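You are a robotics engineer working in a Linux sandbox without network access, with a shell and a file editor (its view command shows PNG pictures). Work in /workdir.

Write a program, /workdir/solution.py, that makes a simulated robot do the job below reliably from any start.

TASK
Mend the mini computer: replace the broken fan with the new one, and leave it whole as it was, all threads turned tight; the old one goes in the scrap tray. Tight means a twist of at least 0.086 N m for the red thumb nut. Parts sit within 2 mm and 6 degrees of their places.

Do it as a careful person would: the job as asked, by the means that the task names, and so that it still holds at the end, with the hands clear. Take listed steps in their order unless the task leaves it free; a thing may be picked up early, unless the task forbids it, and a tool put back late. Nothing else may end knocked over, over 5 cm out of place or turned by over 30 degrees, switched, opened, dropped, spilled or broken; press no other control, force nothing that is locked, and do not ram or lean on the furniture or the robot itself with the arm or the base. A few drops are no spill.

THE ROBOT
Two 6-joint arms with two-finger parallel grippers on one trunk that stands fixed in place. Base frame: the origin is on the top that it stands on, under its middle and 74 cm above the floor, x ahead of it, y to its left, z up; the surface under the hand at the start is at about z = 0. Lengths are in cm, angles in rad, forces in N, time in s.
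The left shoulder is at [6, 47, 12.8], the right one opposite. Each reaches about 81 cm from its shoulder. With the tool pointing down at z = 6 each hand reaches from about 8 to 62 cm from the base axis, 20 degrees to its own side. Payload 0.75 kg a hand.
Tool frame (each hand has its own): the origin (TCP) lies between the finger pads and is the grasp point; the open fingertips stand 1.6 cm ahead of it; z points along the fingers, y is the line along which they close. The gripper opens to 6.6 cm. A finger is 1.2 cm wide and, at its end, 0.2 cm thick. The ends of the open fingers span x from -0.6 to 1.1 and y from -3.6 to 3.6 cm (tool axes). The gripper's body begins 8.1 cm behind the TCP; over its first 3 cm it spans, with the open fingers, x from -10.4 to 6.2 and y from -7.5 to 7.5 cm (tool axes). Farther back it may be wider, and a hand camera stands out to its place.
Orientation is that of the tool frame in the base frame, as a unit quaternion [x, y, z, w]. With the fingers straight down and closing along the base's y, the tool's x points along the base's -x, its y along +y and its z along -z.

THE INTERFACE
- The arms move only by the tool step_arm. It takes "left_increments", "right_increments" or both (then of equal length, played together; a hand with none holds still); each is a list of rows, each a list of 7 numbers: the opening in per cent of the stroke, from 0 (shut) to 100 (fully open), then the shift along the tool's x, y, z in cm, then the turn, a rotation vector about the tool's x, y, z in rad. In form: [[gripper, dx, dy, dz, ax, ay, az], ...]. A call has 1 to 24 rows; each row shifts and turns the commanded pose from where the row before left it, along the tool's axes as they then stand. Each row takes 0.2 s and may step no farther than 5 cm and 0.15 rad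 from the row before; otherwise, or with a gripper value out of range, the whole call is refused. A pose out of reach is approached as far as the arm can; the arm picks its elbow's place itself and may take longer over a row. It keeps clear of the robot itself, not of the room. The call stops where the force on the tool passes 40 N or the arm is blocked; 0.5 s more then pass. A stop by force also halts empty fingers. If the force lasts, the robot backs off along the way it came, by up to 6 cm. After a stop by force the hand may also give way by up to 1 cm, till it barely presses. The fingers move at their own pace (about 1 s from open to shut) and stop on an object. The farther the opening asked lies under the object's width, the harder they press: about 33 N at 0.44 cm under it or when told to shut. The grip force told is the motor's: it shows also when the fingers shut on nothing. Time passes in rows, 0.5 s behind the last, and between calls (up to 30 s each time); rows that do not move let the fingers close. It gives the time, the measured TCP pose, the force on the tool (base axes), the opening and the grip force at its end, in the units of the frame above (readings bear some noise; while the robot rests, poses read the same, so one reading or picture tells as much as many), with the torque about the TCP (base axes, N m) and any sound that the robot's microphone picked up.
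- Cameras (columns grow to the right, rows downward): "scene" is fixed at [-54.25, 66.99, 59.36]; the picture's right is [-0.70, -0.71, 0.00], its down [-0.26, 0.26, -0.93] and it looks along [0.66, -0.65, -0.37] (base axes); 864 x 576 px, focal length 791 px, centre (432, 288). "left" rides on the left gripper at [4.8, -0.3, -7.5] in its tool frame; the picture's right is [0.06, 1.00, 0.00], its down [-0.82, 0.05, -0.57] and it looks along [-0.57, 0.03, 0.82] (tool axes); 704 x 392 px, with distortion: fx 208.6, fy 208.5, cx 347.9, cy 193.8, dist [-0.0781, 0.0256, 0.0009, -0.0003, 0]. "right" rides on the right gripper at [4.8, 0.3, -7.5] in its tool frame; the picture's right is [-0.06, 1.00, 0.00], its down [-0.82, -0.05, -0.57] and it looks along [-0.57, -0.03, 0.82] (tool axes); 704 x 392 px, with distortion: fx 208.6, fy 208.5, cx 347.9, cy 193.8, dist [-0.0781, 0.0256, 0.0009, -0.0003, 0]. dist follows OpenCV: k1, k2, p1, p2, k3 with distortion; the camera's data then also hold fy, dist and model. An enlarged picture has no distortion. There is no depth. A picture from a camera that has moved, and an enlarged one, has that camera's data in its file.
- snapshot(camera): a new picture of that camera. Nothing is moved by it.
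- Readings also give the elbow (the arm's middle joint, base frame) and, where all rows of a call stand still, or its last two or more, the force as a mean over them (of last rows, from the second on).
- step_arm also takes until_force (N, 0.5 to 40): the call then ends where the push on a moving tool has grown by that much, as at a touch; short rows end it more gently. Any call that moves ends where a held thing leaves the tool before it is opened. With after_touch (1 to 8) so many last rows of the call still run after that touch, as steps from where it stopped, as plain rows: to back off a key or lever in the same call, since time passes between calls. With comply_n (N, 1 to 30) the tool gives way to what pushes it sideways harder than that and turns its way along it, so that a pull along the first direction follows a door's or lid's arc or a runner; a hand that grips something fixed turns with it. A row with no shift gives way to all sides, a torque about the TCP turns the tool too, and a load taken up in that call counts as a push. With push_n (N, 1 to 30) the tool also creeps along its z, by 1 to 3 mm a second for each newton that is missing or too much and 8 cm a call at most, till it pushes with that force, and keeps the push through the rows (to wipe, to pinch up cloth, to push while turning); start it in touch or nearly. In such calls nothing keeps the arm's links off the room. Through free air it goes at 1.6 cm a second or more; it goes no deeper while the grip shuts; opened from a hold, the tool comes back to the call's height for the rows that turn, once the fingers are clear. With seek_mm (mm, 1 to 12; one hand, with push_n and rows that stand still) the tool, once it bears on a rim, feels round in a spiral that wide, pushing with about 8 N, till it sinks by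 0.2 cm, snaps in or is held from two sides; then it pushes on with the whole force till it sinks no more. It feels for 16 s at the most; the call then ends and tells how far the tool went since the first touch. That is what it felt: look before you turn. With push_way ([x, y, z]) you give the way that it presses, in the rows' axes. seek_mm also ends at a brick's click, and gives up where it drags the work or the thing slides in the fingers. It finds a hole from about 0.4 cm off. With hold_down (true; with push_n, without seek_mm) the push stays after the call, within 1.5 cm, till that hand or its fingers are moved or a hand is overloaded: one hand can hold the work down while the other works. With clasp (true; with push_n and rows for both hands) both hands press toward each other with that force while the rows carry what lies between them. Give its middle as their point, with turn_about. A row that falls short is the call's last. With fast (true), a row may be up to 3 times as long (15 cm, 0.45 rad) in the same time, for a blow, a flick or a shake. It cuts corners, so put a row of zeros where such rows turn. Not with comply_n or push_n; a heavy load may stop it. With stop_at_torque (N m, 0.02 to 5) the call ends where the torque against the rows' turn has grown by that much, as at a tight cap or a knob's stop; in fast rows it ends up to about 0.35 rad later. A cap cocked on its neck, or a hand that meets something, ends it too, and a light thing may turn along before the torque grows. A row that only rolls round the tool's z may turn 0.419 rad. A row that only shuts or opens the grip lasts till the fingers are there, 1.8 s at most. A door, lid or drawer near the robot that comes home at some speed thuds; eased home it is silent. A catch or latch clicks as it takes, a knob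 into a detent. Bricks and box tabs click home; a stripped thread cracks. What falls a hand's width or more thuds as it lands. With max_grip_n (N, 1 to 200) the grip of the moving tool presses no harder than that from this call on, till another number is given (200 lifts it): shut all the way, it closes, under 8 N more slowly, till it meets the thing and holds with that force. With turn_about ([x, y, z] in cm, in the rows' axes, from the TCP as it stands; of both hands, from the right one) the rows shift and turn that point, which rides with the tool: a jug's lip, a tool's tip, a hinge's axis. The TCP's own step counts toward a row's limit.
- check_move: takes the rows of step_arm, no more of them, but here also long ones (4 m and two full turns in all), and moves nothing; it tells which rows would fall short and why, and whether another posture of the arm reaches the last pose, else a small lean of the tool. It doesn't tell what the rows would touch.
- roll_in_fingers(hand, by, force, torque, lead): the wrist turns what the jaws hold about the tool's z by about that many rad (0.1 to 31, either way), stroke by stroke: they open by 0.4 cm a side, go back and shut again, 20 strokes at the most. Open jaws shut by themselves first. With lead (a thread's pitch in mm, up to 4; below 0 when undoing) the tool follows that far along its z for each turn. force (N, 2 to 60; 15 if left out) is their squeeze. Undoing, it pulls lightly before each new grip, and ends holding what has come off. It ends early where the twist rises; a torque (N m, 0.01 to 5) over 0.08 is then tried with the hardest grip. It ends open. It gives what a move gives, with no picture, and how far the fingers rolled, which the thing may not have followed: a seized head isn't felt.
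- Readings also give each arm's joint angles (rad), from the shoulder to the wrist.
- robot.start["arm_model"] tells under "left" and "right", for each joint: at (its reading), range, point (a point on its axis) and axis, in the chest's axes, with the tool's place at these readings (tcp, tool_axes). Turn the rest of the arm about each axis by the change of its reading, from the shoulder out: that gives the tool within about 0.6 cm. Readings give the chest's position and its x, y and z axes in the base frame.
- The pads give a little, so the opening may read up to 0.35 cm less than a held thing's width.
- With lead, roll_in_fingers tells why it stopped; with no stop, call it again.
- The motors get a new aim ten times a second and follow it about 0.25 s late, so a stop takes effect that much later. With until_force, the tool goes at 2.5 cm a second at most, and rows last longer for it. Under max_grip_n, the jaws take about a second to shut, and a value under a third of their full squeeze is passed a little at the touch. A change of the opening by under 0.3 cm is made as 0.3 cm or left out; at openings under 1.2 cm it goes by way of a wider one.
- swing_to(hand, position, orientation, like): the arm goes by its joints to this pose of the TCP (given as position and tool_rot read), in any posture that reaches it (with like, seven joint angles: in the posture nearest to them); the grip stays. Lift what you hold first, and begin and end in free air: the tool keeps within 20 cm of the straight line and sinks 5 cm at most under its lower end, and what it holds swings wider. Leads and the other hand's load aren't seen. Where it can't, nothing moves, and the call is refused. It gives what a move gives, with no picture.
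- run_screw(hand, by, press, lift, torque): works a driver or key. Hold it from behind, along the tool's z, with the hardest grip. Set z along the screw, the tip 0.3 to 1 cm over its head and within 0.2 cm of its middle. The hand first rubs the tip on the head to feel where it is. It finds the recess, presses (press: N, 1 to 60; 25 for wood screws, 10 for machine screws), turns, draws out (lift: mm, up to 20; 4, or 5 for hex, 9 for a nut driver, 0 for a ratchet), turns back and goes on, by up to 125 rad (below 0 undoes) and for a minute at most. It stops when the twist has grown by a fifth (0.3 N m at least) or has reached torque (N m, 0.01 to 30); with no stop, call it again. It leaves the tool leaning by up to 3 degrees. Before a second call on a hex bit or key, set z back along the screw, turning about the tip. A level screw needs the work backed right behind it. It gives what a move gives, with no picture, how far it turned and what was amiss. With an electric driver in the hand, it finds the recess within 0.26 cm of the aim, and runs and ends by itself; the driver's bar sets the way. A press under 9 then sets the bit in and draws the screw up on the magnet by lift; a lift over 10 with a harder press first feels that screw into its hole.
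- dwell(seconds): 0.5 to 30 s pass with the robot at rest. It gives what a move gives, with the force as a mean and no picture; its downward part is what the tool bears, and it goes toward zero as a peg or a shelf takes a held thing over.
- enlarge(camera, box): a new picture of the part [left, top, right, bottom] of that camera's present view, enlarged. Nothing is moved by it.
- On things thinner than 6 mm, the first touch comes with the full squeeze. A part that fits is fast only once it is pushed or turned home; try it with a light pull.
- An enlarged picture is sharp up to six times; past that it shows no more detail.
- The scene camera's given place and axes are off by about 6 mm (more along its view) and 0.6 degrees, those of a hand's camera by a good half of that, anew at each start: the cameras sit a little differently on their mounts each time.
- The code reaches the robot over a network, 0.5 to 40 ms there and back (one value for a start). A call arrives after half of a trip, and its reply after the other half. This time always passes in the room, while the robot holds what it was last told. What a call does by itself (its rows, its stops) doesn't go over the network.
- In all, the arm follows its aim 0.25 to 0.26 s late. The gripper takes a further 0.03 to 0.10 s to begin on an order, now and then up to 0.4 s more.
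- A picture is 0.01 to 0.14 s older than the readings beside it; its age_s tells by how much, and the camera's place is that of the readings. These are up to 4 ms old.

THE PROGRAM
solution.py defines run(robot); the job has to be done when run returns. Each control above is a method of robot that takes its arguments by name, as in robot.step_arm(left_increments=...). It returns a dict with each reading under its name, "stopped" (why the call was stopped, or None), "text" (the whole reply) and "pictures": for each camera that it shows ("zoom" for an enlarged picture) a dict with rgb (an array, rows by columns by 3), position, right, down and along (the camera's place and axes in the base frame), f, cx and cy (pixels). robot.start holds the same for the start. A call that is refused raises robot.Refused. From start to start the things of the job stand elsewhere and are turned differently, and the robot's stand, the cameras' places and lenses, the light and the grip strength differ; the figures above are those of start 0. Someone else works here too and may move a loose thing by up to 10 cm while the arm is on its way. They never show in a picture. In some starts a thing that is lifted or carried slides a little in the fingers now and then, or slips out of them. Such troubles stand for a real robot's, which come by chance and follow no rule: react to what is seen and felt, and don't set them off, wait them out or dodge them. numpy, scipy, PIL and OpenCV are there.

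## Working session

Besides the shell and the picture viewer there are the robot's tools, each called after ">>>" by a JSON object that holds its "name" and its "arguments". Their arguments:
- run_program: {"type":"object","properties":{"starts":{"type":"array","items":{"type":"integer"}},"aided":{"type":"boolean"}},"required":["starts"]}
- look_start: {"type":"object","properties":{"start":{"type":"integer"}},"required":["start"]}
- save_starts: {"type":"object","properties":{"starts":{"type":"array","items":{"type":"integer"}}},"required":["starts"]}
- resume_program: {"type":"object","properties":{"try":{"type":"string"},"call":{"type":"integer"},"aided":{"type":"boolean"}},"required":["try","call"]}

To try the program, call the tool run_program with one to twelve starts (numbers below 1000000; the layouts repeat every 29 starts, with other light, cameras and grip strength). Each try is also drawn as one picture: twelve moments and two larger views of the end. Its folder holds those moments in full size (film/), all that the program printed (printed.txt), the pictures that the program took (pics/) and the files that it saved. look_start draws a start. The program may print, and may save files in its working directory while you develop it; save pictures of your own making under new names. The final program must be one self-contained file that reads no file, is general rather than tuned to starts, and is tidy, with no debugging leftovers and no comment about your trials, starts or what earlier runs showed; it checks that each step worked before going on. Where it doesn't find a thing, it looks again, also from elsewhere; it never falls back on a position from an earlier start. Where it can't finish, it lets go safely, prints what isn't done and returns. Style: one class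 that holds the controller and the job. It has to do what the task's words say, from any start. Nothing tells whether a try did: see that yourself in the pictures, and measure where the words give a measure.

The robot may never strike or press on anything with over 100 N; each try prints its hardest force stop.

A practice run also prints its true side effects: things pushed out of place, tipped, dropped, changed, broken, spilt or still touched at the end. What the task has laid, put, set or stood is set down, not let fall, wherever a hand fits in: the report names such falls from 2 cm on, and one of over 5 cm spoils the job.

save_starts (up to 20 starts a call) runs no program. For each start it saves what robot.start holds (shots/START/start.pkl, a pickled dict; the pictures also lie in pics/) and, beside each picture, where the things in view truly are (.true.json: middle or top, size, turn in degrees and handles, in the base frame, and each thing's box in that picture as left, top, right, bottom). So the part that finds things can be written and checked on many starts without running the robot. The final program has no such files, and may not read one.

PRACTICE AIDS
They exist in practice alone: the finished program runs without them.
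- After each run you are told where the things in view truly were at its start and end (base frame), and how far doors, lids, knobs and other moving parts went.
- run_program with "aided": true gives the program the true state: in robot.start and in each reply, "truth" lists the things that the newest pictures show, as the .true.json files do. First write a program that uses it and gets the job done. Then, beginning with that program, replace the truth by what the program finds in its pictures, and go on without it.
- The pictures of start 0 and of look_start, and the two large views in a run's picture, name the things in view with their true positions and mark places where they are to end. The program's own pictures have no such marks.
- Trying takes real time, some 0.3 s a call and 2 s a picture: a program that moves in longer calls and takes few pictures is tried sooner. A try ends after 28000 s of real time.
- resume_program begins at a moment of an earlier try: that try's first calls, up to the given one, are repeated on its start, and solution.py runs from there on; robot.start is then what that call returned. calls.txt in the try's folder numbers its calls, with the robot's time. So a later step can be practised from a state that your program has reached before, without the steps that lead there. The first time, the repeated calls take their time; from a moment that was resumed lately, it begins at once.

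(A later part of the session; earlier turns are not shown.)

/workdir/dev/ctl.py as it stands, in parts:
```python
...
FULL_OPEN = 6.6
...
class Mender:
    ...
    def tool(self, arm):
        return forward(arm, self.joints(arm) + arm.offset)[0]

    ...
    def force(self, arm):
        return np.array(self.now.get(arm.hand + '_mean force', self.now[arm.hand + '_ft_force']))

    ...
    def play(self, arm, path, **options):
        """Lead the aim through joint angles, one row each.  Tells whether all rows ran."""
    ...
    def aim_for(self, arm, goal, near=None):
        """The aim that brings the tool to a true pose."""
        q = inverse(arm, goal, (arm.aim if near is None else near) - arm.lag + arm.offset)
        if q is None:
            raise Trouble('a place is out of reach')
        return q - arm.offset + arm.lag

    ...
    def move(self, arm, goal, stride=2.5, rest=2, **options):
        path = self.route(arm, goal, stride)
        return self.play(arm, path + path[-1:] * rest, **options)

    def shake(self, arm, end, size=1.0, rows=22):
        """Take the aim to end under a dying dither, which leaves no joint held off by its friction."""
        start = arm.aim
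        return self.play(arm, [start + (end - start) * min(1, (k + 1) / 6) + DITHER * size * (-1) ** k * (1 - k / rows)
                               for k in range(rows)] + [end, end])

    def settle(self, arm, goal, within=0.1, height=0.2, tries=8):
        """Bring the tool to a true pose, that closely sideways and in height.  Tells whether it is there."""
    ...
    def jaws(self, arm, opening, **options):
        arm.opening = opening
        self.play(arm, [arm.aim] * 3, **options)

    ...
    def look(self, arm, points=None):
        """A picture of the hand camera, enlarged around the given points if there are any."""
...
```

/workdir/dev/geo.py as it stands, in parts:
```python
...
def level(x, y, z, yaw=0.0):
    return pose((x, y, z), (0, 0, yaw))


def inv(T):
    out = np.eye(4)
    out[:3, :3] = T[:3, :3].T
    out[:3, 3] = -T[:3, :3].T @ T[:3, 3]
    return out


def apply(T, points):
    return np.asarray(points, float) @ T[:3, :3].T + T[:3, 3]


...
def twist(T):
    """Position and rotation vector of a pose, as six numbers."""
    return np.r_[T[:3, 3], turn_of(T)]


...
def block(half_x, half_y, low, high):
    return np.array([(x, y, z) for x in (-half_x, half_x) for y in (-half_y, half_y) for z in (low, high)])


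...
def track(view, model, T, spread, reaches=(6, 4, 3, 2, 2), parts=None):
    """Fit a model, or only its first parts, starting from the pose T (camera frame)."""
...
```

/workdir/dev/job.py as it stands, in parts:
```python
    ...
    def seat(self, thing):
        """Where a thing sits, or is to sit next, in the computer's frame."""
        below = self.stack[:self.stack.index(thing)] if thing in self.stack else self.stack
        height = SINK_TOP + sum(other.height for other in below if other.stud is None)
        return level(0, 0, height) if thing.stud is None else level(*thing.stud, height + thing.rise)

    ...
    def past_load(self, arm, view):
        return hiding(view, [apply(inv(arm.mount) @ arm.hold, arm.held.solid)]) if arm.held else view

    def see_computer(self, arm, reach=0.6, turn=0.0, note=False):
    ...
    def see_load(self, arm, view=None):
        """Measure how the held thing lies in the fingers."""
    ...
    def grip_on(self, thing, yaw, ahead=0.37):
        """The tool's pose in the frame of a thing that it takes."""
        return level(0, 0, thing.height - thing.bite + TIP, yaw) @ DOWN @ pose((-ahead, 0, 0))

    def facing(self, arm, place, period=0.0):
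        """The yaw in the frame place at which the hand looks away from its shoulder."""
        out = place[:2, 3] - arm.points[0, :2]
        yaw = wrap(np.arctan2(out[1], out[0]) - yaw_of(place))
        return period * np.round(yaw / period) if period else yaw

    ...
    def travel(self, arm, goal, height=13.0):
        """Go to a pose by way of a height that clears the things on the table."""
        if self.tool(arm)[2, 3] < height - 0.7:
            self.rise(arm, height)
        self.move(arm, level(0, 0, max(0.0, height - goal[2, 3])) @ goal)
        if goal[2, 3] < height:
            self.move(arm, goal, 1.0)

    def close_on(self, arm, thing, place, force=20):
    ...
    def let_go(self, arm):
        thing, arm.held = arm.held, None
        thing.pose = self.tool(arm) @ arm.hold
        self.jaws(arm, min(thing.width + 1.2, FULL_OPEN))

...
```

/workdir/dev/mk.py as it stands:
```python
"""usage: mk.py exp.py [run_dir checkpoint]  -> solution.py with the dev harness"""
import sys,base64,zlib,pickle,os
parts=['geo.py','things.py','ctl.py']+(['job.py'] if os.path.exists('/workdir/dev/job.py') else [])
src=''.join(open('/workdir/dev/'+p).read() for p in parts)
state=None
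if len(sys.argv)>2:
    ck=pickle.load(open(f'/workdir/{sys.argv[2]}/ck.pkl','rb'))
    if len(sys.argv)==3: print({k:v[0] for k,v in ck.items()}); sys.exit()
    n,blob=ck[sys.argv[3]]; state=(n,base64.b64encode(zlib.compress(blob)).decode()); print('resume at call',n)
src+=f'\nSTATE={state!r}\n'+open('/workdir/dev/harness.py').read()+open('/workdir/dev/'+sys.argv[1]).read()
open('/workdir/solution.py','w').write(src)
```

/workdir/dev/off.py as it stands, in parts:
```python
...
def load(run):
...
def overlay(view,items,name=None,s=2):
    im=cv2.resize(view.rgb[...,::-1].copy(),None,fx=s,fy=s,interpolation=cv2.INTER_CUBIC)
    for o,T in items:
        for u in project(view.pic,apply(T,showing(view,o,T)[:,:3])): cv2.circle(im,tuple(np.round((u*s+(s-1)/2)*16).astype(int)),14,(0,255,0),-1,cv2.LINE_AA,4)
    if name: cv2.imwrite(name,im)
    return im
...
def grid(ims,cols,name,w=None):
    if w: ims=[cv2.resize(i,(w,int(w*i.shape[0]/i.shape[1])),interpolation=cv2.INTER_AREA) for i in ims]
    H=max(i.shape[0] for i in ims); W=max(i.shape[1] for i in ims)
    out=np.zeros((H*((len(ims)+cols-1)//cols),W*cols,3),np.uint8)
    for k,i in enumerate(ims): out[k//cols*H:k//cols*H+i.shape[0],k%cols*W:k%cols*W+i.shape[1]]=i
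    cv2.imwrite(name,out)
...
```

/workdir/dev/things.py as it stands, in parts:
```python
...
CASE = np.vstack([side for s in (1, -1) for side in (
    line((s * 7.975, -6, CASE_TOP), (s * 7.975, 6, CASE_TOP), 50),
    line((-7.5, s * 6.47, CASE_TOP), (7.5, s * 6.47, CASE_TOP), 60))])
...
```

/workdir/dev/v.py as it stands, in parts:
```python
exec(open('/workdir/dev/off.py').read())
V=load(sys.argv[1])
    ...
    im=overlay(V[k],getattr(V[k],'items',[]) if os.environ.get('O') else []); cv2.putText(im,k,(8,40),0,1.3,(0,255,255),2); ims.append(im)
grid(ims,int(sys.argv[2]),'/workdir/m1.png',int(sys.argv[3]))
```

```bash
cd /workdir; cat runs/017_start13/printed.txt | grep -v '^calib' | head -190
```

```text
== cal
mount left [ 5.12 -0.19 -8.  ] [ 0.05 -0.24  0.06] 1.0
  tracking 0.1952054794520548
 pc 0 0.97 [22.423  9.503  7.802] [-107.475    0.037]
 pc 1 0.96 [22.398  9.267  7.8  ] [-105.155    0.024]
 pc 2 0.94 [22.469  9.071  7.783] [-104.158    0.261]
 pc 3 0.99 [22.535  8.642  7.794] [-105.143    0.171]
 pc 4 0.96 [22.514  8.664  7.823] [-105.069    0.018]
 pc 5 0.94 [22.58   8.679  7.817] [-105.126    0.152]
CK cal 18 t 33.8
== n0
 pc 6 0.95 [22.519  8.689  7.791] [-105.058    0.043]
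  settle 1 [-0.   1.9  1.6 -0.4  0.5 -0. ]
 pc 7 0.91 [22.583  8.613  7.82 ] [-105.27     0.521]
  nut 0.016 0.83
  settle 1 [-0.1 -0.5  0.5  0.1  0.   0.2]
  shut 1.48 33.1 [-0.528  0.596 -0.077]
 pc 8 0.91 [22.554  8.607  7.804] [-105.123    0.693]
  nut 0.036 0.86
  shut 1.5 15.9 [-0.464 -0.711  0.021]
 pc 9 0.92 [22.541  8.629  7.817] [-105.091    0.652]
  nut 0.107 0.75
  shut 1.5 16.5 [-0.148 -0.136 -0.001]
 pc 10 0.91 [22.556  8.621  7.808] [-105.071    0.773]
  nut 0.162 0.77
  settle 2 [-0.6 -0.   1.   0.1 -0.3  0.1]
  shut 1.5 12.6 [ 0.607 -0.117 -0.106]
 pc 11 0.92 [22.554  8.624  7.817] [-105.094    0.641]
  nut 0.231 0.83
  shut 1.48 15.6 [0.285 0.267 0.012]
 pc 12 0.91 [22.548  8.609  7.809] [-105.212    0.639]
  nut 0.302 0.8
  shut 1.48 15.7 [ 0.67  -0.734 -0.153]
 pc 13 0.9 [22.546  8.618  7.812] [-105.155    0.729]
  nut 0.364 0.78
  shut 1.5 12.2 [-0.113 -0.806  0.025]
  pull [ 0.012 -0.017  0.973] [ 1.92 -4.06 -0.95]
 load 14 0.62 [ 0.24   0.474  0.73  -0.33   1.064 -0.   ]
CK n0 64 t 141.8
== n0a
  settle 1 [-0.4 -0.1 -0.  -0.3 -0.7 -0. ]
  down [10.032 17.614 -0.049] [-0.48  3.1  15.75]
CK n0a 74 t 175.1
== n1
 pc 15 0.99 [22.55   8.669  7.823] [-105.063    0.116]
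  settle 1 [ 1.4 -0.7 -0.1  0.4  0.1 -0.2]
 pc 16 0.93 [22.53   8.589  7.819] [-105.108    0.033]
  nut -0.023 0.94
  settle 3 [-0.1 -0.6  1.2  0.1 -0.2 -0.1]
  shut 1.48 33.1 [0.086 0.214 0.001]
 pc 17 0.91 [22.563  8.592  7.838] [-105.139    0.09 ]
  nut 0.043 0.88
  shut 1.5 15.8 [-0.27   0.162  0.   ]
 pc 18 0.91 [22.527  8.602  7.835] [-105.177    0.038]
  nut 0.108 0.89
  shut 1.5 15.8 [-0.315 -0.579 -0.08 ]
 pc 19 0.91 [22.554  8.582  7.837] [-105.128    0.064]
  nut 0.171 0.89
  shut 1.5 12.9 [-0.152 -0.297  0.023]
 pc 20 0.9 [22.57   8.588  7.836] [-105.095    0.168]
  nut 0.236 0.86
  settle 1 [ 0.7 -0.2 -0.5  0.  -0.  -0.1]
  shut 1.5 12.8 [ 0.305  0.432 -0.024]
 pc 21 0.91 [22.556  8.6    7.825] [-105.092    0.066]
  nut 0.305 0.84
  shut 1.5 12.0 [ 0.342 -0.499 -0.041]
 pc 22 0.93 [22.555  8.602  7.846] [-105.123    0.118]
  nut 0.367 0.83
  shut 1.5 12.9 [ 0.062 -0.238 -0.074]
  pull [ 0.039 -0.08   1.   ] [ 1.33 -2.55 -1.25]
 load 23 0.52 [-0.017  0.079  0.772 -0.219  0.965 -0.   ]
CK n1 121 t 289.1
== n1a
  settle 1 [-0.9 -0.3  0.1 -0.3 -0.5  0.2]
  down [10.052 23.529 -0.221] [-1.11  5.53 25.91]
CK n1a 131 t 322.0
== g
 pc 24 0.97 [22.559  8.679  7.839] [-105.105    0.15 ]
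  settle 1 [ 0.3 -0.5  0.7  0.4 -0.2  0.1]
 pc 25 0.94 [22.559  8.665  7.823] [-105.18     0.097]
  settle 1 [ 0.5 -0.5  0.4 -0.   0.1  0.1]
  shut 4.91 17.6 [ 0.692 -0.243 -0.052]
  lifted [ 0.313 -0.152  0.899  0.012  0.017  0.002] [-0.13 -0.44 -2.66]
 load 26 0.64 [ 0.854  0.109  0.149  0.301 -0.221  0.163]
CK g 143 t 349.1
== ga
  settle 1 [-1.8  0.6  0.1 -0.1 -0.6  0.1]
  down [22.149 25.573 -0.137] [-5.22  3.94 19.08]
 pc 27 1.0 [22.501  8.646  7.781] [-105.109    0.101]
 pc 29 0.97 [22.524  8.661  7.805] [-105.195    0.186]
 pc 31 1.0 [22.557  8.688  7.79 ] [-105.166    0.095]
 pc 33 0.97 [22.592  8.671  7.806] [-105.078    0.039]
 pc 35 1.0 [22.511  8.632  7.811] [-105.164    0.058]
CK ga 167 t 390.0
== f
 pc 37 1.0 [22.583  8.679  7.813] [-105.176    0.13 ]
  settle 1 [ 1.2  1.2 -0.2  0.2  0.4 -0.2]
 pc 38 1.0 [22.562  8.637  7.818] [-105.127    0.219]
  settle 9 [-0.2 -0.7  0.2 -0.1 -0.   0.2]
  shut 4.91 17.1 [0.095 0.301 0.027]
  lifted [ 0.185 -0.13   0.604  0.01   0.013  0.003] [ 0.11  0.14 -2.77]
 load 39 0.78 [ 0.814  0.079 -0.73   0.471 -6.045  0.078]
CK f 187 t 459.8
== fa
  settle 1 [-0.7 -1.  -1.2  0.2 -0.3 -0.3]
  down [32.278 23.572 -0.132] [-0.72 -0.1  10.04]
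 pc 40 0.98 [22.508  8.712  7.793] [-104.999    0.09 ]
 pc 42 0.99 [22.522  8.718  7.808] [-105.104    0.011]
 pc 44 0.94 [22.544  8.711  7.819] [-105.083    0.157]
 pc 46 0.97 [22.585  8.676  7.825] [-105.09     0.171]
 pc 48 0.93 [22.511  8.691  7.816] [-105.151    0.188]
CK fa 211 t 500.8
== o
 pc 50 0.96 [22.551  8.72   7.815] [-105.103    0.071]
  settle 1 [ 1.3  1.1  1.  -0.1  0.3  0. ]
 pc 51 0.93 [22.517  8.702  7.788] [-105.157    0.137]
  settle 5 [ 0.4 -0.8 -0.2  0.1 -0.   0.1]
  shut 4.91 18.1 [-0.097  0.74  -0.1  ]
  lifted [ 0.678 -0.482  2.522  0.043  0.049 -0.   ] [  1.03  -1.45 -16.81]
 load 52 0.78 [ 1.388  0.196 -0.28   0.577 -6.904  0.276]
CK o 228 t 551.9
== oa
CUT stopped in row 10 (left hand): the force on the tool passed its limit at 50 N (the readings are from after the stop); the commanded pose is now the measured one []
CUT stopped in row 4 (left hand): the force on the tool passed its limit at 50 N (the readings are from after the stop); the commanded pose is now the measured one []
CUT stopped in row 4 (left hand): the force on the tool passed its limit at 52 N (the readings are from after the stop); the commanded pose is now the measured one []
CUT stopped in row 4 (left hand): the force on the tool passed its limit at 56 N (the readings are from after the stop); the commanded pose is now the measured one []
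CUT stopped in row 4 (left hand): the force on the tool passed its limit at 53 N (the readings are from after the stop); the commanded pose is now the measured one []
CUT stopped in row 4 (left hand): the force on the tool passed its limit at 55 N (the readings are from after the stop); the commanded pose is now the measured one []
CUT stopped in row 5 (left hand): the force on the tool passed its limit at 49 N (the readings are from after the stop); the commanded pose is now the measured one []
CUT stopped in row 4 (left hand): the force on the tool passed its limit at 58 N (the readings are from after the stop); the commanded pose is now the measured one []
CUT stopped in row 4 (left hand): the force on the tool passed its limit at 57 N (the readings are from after the stop); the commanded pose is now the measured one []
  settle 8 [  1.8  -0.8 -40.9  -1.4  -1.   -1.2]
CUT stopped in row 11 (left hand): the force on the tool passed its limit at 44 N (the readings are from after the stop); the commanded pose is now the measured one []
  down [29.96  33.635  4.889] [ 0.4 -0.9  3.4]
  tracking 0.040983606557377046
Traceback (most recent call last):
  File "solution.py", line 789, in run
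    try: exp(m)
         ~~~^^^
  File "solution.py", line 831, in exp
    print('==',name); f(); m.done.append(name); ck(m,name)
                      ~^^
  File "solution.py", line 826, in <lambda>
    yield 'oa',lambda:(aside(m,m.old_fan,30,34),m.rise(L,13),tour(m,m.pc[:2,3],9))
                                                             ~~~~^^^^^^^^^^^^^^^^
  File "solution.py", line 813, in tour
    if z>8: m.see_computer(L); keep(m.look(L,apply(m.pc,block(3,3,5,9))),'tour',T=inv(m.tool(L)@L.mount)@m.pc)
            ~~~~~~~~~~~~~~^^^
  File "solution.py", line 576, in see_computer
    raise Trouble('the computer is not to be seen')
<run_path>.Trouble: the computer is not to be seen
```

```bash
cd /workdir; python3 - <<'EOF'
exec(open('/workdir/dev/off.py').read())
V=load('017_start13')
ims=[]
for k in ['14','26','39','51','52','43']:
    im=overlay(V[k],getattr(V[k],'items',[])); cv2.putText(im,k,(8,40),0,1.3,(0,255,255),2); ims.append(cv2.convertScaleAbs(im,alpha=1.4))
grid(ims,2,'/workdir/m1.png',950)
EOF
```

```text
(no output)
```

View /workdir/m1.png

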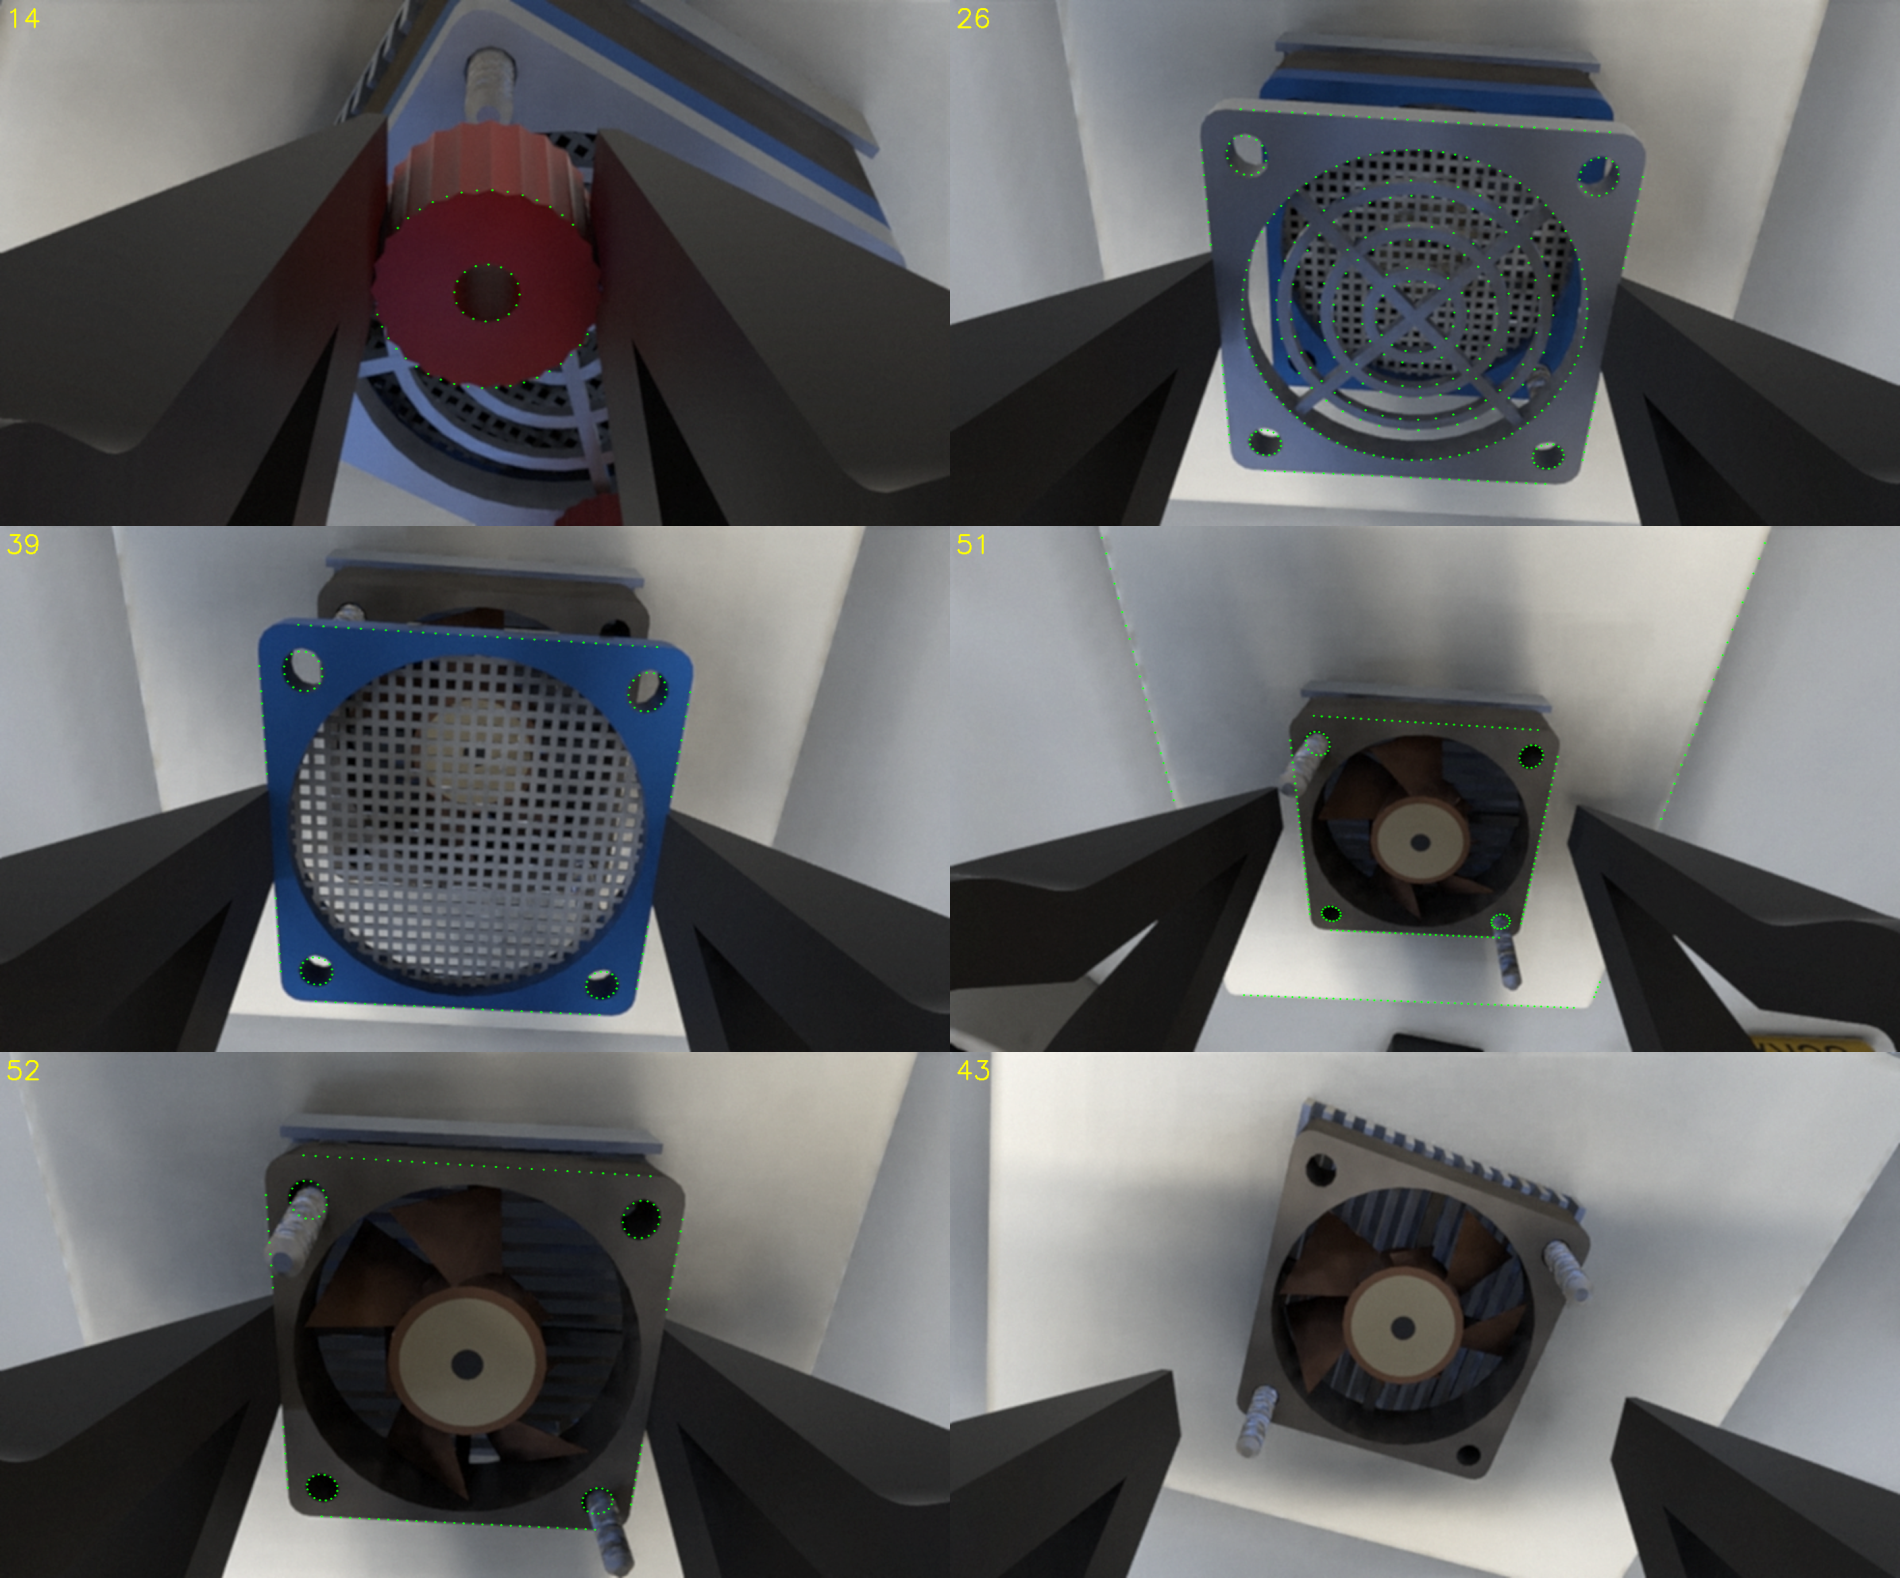

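```bash
cd /workdir; cat > dev/x7.py <<'EOF'
BAND=np.array([.004,.010,.007,.003,.003,.006])
def exp(m):
    L=arm=m.left; thing=m.old_fan
    grip = m.seat(thing) @ m.grip_on(thing, m.facing(arm, m.pc, np.pi / 2))
    m.jaws(arm, FULL_OPEN)
    m.travel(arm, level(0, 0, 3.5) @ m.pc @ grip)
    for mode in ('ff','shake.5','shake1','plain'):
        m.see_computer(arm, 1.5, 0.1)
        m.move(arm, m.pc @ grip, 0.5); m.settle(arm, m.pc @ grip, 0.2, 0.2); m.see_computer(arm)
        m.settle(arm, m.pc @ grip, 0.07, 0.1, 20)
        m.close_on(arm, thing, m.pc @ m.seat(thing),12)
        print('==',mode,m.force(L))
        G=lambda h:m.pc@level(0,0,h)@grip
        sg=np.sign(m.aim_for(L,G(1))-m.aim_for(L,G(0))); sg[[0,3,5]]=0
        for h in np.arange(.25,2.1,.25):
            if mode=='ff': q=m.aim_for(L,G(h))+BAND*sg; m.play(L,[(L.aim+q)/2,q,q,q])
            elif mode=='plain': m.move(L,G(h),.1)
            else: m.shake(L,m.aim_for(L,G(h)),float(mode[5:]),10)
            print(h,(twist(inv(G(h))@m.tool(L))*[10,10,10,57,57,57]).round(1),m.force(L).round(1),m.now['left_wrist_torque'])
        v=m.look(L,apply(m.pc,block(5,5,4,9))); m.see_load(L,v); T,s=track(m.past_load(L,v),SimpleNamespace(height=4,parts=[(CASE,[block(2.9,2.9,4,9)])]),inv(v.camera)@m.pc,(.5,.5,1,.05,.05,.05),(16,12,8,5,3,2))
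        print('PC moved',s,twist(inv(m.pc)@v.camera@T)*[10,10,10,57,57,57])
        m.move(L,G(-.3),.2); print('back',(twist(inv(G(0))@m.tool(L))*[10,10,10,57,57,57]).round(1),m.force(L).round(1))
        m.let_go(L); m.jaws(L,6.6)
EOF
python3 dev/mk.py x7.py runs/017_start13 fa
```

```text
resume at call 211
```

>>> {"name": "resume_program", "arguments": {"try": "runs/017_start13", "call": 211, "aided": true}}

```text
start 13: the program ran to its end; ended at 741 s after 91 calls; force stops 0; side effects: none; picture: runs/018_start13/film.png
truly, at the start (base frame, cm): mini computer middle [22.1, 8.7, 4.4], turned -104.0 degrees; new fan middle [18.7, -8.7, 0.8], turned -28.0 degrees; dust filter middle [22.1, 8.7, 7.0], turned -104.0 degrees; finger guard middle [22.1, 8.7, 7.5], turned -104.0 degrees; red thumb nut middle [20.6, 11.2, 8.3], turned -104.0 degrees; red thumb nut middle [23.5, 6.3, 8.3], turned -104.0 degrees; broken fan middle [22.1, 8.7, 5.9], turned -104.0 degrees; scrap tray top [34.9, -15.4, 0.4], turned 165.0 degrees; scrap tray middle [34.9, -15.4, 1.4], turned 165.0 degrees; leaflet middle [55.8, 5.5, 13.3], turned -89.0 degrees
truly, at the end (base frame, cm): mini computer middle [21.2, 10.1, 4.4], turned -103.0 degrees; new fan middle [18.7, -8.7, 0.8], turned -28.0 degrees; dust filter middle [31.6, 23.8, 0.3], turned -104.0 degrees; finger guard middle [21.5, 25.7, 0.3], turned -104.0 degrees; red thumb nut middle [9.5, 23.5, 0.6], turned -125.0 degrees; red thumb nut middle [9.6, 17.6, 0.6], turned -126.0 degrees; broken fan middle [21.2, 10.0, 6.0], turned -104.0 degrees; scrap tray top [34.9, -15.4, 0.4], turned 165.0 degrees; scrap tray middle [34.9, -15.4, 1.4], turned 165.0 degrees; leaflet middle [55.8, 5.5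, 13.3], turned -89.0 degrees
1.1 -0.3] [ -0.5  -1.5 -12.1] [-0.2, -0.12, 0.12]
1.75 [ 4.7 -4.  13.2  1.5  1.6  0.2] [  0.   -0.3 -11.7] [-0.07, -0.05, 0.06]
2.0 [ 4.9 -3.9 15.3  1.4  1.6  0.1] [ -0.2   0.9 -13. ] [-0.16, -0.09, 0.0]
 load 5 0.54 [ 0.704  0.613 -0.25   4.272 -2.033  0.864]
PC moved 1.0 [-3.442 -3.88   0.155  0.306 -0.528  0.591]
back [ 2.2 -2.7 -0.5  0.6  0.4  0.1] [-1.3  2.8  9.9]
  tracking 0.4326530612244898
 pc 6 0.84 [22.132  9.126  7.81 ] [-105.004    0.634]
  settle 2 [ 0.6  0.3  0.8  0.1 -0.1 -0.2]
 pc 7 0.84 [22.106  9.114  7.799] [-105.036    0.662]
  settle 1 [ 0.  -0.1 -0.9 -0.   0.1 -0.1]
  shut 4.94 9.8 [-0.394  0.584 -0.054]
== shake1 [ 0.24 -1.62 -0.04]
0.25 [-0.2 -0.   0.8  0.   0.  -0.3] [-2.2  1.  -5.8] [-0.21, -0.05, 0.1]
0.5 [-0.4 -0.2  3.2  0.1  0.1  0.1] [ 0.6 -3.3  0. ] [-0.03, 0.08, 0.01]
0.75 [-0.5 -0.2  5.   0.1  0.1  0. ] [ 0.3 -2.7 -0.2] [-0.03, -0.05, 0.07]
1.0 [-0.4 -0.7  5.9  0.4  0.3 -0.1] [-0.5 -2.3 -7.9] [-0.11, -0.08, 0.08]
1.25 [ 0.5 -2.7  7.5  0.8  0.7 -0.1] [-1.4 -0.1 -9.4] [-0.1, -0.08, 0.18]
1.5 [ 1.6 -3.2  9.1  0.9  0.8  0.2] [ -1.9   3.5 -12.3] [-0.16, 0.0, 0.04]
1.75 [ 1.3 -3.  10.7  0.8  1.2  0.4] [ 0.8 -2.3 -9.7] [-0.03, -0.06, -0.06]
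2.0 [ 2.2 -4.3 11.9  1.2  1.5  0.2] [  0.4  -2.1 -10.2] [0.09, 0.06, 0.13]
 load 8 0.28 [ 0.923 -0.012 -2.05  -0.58  -0.995  1.259]
PC moved 1.0 [-4.294 -3.672  0.334  0.521 -0.317  0.634]
back [ 0.3 -3.2 -3.1  0.4  0.1 -0. ] [-2.1  2.9  9.1]
  tracking 0.27755102040816326
 pc 9 0.84 [21.89   9.523  7.82 ] [-104.89     0.804]
  settle 1 [ 0.  -0.   0.   0.1 -0.1 -0.1]
 pc 10 0.81 [21.887  9.554  7.811] [-104.826    0.889]
  settle 3 [-0.2 -0.2  0.2 -0.1  0.   0.2]
  shut 4.94 10.0 [ 0.212 -0.14   0.25 ]
== plain [ 1.54 -3.47 -0.09]
0.25 [ 0.1 -0.4  2.9 -0.   0.1  0.3] [-0.1 -1.3 -3.8] [-0.25, -0.07, 0.03]
0.5 [ 0.4 -0.3  5.1 -0.   0.1  0.3] [ 1.2 -3.2 -4.7] [-0.24, -0.08, 0.03]
0.75 [ 0.4 -0.2  6.9 -0.   0.3  0.3] [ 1.9 -3.6 -5.9] [-0.2, -0.16, 0.02]
1.0 [ 1.  -0.4  8.3  0.1  0.4  0.3] [ 1.2 -3.1 -7. ] [-0.18, -0.21, 0.03]
1.25 [ 1.7 -1.1 10.2  0.4  0.7  0.3] [ 1.9 -4.2 -9.8] [-0.23, -0.18, -0.03]
1.5 [ 2.7 -1.9 11.9  0.7  1.   0.3] [  0.8  -2.4 -11.2] [-0.16, -0.12, -0.03]
1.75 [ 4.  -3.  14.   0.9  1.3  0.3] [  0.7  -2.8 -12.5] [-0.11, -0.12, -0.02]
2.0 [ 4.6 -3.4 16.   1.1  1.4  0.2] [ -0.1   0.5 -13.9] [-0.13, -0.04, 0.04]
 load 11 0.75 [ 1.177  0.571 -0.592  3.023 -6.374  0.396]
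PC moved 1.0 [-3.936 -2.721  0.075  0.639 -0.523  0.608]
back [ 2.2 -2.8 -0.8  0.4  0.1  0.1] [-0.9  2.7  7.8]
```

```bash
cd /workdir; cat $(ls -d runs/* | tail -1)/printed.txt | head -50
```

```text
 pc 0 0.96 [22.519  8.713  7.813] [-105.112    0.053]
  settle 2 [-1.2  1.5  0.  -0.2  0.   0.2]
 pc 1 0.88 [22.516  8.689  7.813] [-105.061    0.113]
  settle 12 [ 0.1  0.   0.4 -0.1  0.  -0.1]
  shut 4.94 9.8 [ 0.311 -0.054 -0.278]
== ff [-0.33  0.88  0.39]
0.25 [ 0.6 -0.2  2.1  0.   0.2 -0.1] [ 0.4 -0.2 -8. ] [-0.23, -0.09, 0.01]
0.5 [ 0.7 -0.1  3.7  0.2  0.3  0. ] [ 1.2 -1.5 -9.1] [-0.26, -0.09, -0.01]
0.75 [ 1.  -0.2  4.9  0.2  0.5  0. ] [  0.3  -0.1 -10.7] [-0.2, -0.06, -0.1]
1.0 [ 1.3 -0.7  6.7  0.4  0.6 -0. ] [  0.4  -1.6 -11.3] [-0.23, -0.14, -0.07]
1.25 [ 2.4 -1.7  8.7  0.6  0.9  0.1] [  1.   -1.8 -12.2] [-0.13, -0.12, -0.04]
1.5 [ 2.8 -2.3 10.7  0.8  1.   0.1] [  1.2  -2.9 -13.4] [-0.14, -0.11, -0.01]
1.75 [ 4.1 -2.8 12.9  1.   1.3  0. ] [  0.1  -0.5 -14.2] [-0.14, -0.03, 0.01]
2.0 [ 4.6 -3.3 14.1  1.3  1.7 -0. ] [ -0.3   1.2 -15.2] [-0.07, -0.01, 0.03]
 load 2 0.8 [ 1.446  0.519 -1.971  2.714 -6.465  0.008]
PC moved 1.0 [-3.051 -4.383  1.006  0.044 -0.063  0.326]
back [ 0.9 -2.6 -2.5  0.3  0.1  0. ] [-3.8  7.6  7.7]
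  tracking 0.5860655737704918
 pc 3 0.81 [22.301  8.839  7.84 ] [-105.197    0.5  ]
  settle 1 [-1.5  0.  -0.3 -0.1 -0.3  0.2]
 pc 4 0.82 [22.298  8.833  7.825] [-105.177    0.594]
  settle 1 [ 0.7  0.1 -0.2 -0.1  0.3 -0.2]
  shut 4.94 9.8 [ 0.375 -0.367 -0.124]
== shake.5 [-0.88  1.72  0.29]
0.25 [ 1.1 -0.3  2.1  0.1  0.2  0. ] [-0.2  0.6 -3.2] [-0.06, -0.11, 0.02]
0.5 [ 1.2  0.1  4.5  0.2  0.1 -0.2] [ 2.  -2.6 -5. ] [-0.05, -0.07, -0.03]
0.75 [ 1.6 -0.3  6.3  0.4  0.3 -0. ] [ 0.8 -0.9 -6.7] [-0.21, -0.16, 0.02]
1.0 [ 2.1 -0.9  7.6  0.6  0.5  0. ] [ 1.4 -3.7 -6.8] [-0.1, -0.06, -0.01]
1.25 [ 2.4 -1.6  9.4  0.8  0.8 -0.2] [ 1.2 -3.8 -7.9] [-0.07, -0.01, 0.15]
1.5 [ 3.3 -2.4 11.4  1.   1.1 -0.3] [ -0.5  -1.5 -12.1] [-0.2, -0.12, 0.12]
1.75 [ 4.7 -4.  13.2  1.5  1.6  0.2] [  0.   -0.3 -11.7] [-0.07, -0.05, 0.06]
2.0 [ 4.9 -3.9 15.3  1.4  1.6  0.1] [ -0.2   0.9 -13. ] [-0.16, -0.09, 0.0]
 load 5 0.54 [ 0.704  0.613 -0.25   4.272 -2.033  0.864]
PC moved 1.0 [-3.442 -3.88   0.155  0.306 -0.528  0.591]
back [ 2.2 -2.7 -0.5  0.6  0.4  0.1] [-1.3  2.8  9.9]
  tracking 0.4326530612244898
 pc 6 0.84 [22.132  9.126  7.81 ] [-105.004    0.634]
  settle 2 [ 0.6  0.3  0.8  0.1 -0.1 -0.2]
 pc 7 0.84 [22.106  9.114  7.799] [-105.036    0.662]
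  settle 1 [ 0.  -0.1 -0.9 -0.   0.1 -0.1]
  shut 4.94 9.8 [-0.394  0.584 -0.054]
== shake1 [ 0.24 -1.62 -0.04]
0.25 [-0.2 -0.   0.8  0.   0.  -0.3] [-2.2  1.  -5.8] [-0.21, -0.05, 0.1]
0.5 [-0.4 -0.2  3.2  0.1  0.1  0.1] [ 0.6 -3.3  0. ] [-0.03, 0.08, 0.01]
0.75 [-0.5 -0.2  5.   0.1  0.1  0. ] [ 0.3 -2.7 -0.2] [-0.03, -0.05, 0.07]
1.0 [-0.4 -0.7  5.9  0.4  0.3 -0.1] [-0.5 -2.3 -7.9] [-0.11, -0.08, 0.08]
1.25 [ 0.5 -2.7  7.5  0.8  0.7 -0.1] [-1.4 -0.1 -9.4] [-0.1, -0.08, 0.18]
1.5 [ 1.6 -3.2  9.1  0.9  0.8  0.2] [ -1.9   3.5 -12.3] [-0.16, 0.0, 0.04]
1.75 [ 1.3 -3.  10.7  0.8  1.2  0.4] [ 0.8 -2.3 -9.7] [-0.03, -0.06, -0.06]
2.0 [ 2.2 -4.3 11.9  1.2  1.5  0.2] [  0.4  -2.1 -10.2] [0.09, 0.06, 0.13]
```

```bash
cd /workdir; ls; ls dev runs; wc -l dev/*.py
```

```text
dev
m1.png
m2.png
pics
runs
shots
solution.py
start0
summ.py
dev:
T2.npy
Ts.pkl
a1.py
a2.py
a3.py
a4.py
a5.py
a6.py
a7.py
b1.py
b2.py
b3.py
b4.py
b5.py
b6.py
ctl.py
e1.py
e2.py
e3.py
e4.py
geo.py
harness.py
job.py
kin.py
mk.py
mont.py
off.py
things.py
v.py
vis0.py
x1.py
x2.py
x3.py
x4.py
x5.py
x6.py
x7.py

runs:
003_start1
004_start1
005_start1
006_start1
007_start13
008_start13
009_start13
010_start13
010_start6
010_start9
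011_start13
011_start6
011_start9
012_start13
012_start6
013_start13
013_start6
014_start6
015_start13
016_start13
017_start13
018_start13
   17 dev/a1.py
   22 dev/a2.py
   42 dev/a3.py
   16 dev/a4.py
    8 dev/a5.py
   11 dev/a6.py
   52 dev/a7.py
    8 dev/b1.py
   18 dev/b2.py
   22 dev/b3.py
   26 dev/b4.py
   26 dev/b5.py
   16 dev/b6.py
  173 dev/ctl.py
   32 dev/e1.py
   32 dev/e2.py
   30 dev/e3.py
   11 dev/e4.py
  324 dev/geo.py
   37 dev/harness.py
  216 dev/job.py
   32 dev/kin.py
   11 dev/mk.py
    8 dev/mont.py
   51 dev/off.py
   39 dev/things.py
    7 dev/v.py
   59 dev/vis0.py
   42 dev/x1.py
   31 dev/x2.py
   24 dev/x3.py
   17 dev/x4.py
   51 dev/x5.py
   40 dev/x6.py
   23 dev/x7.py
 1574 total
```

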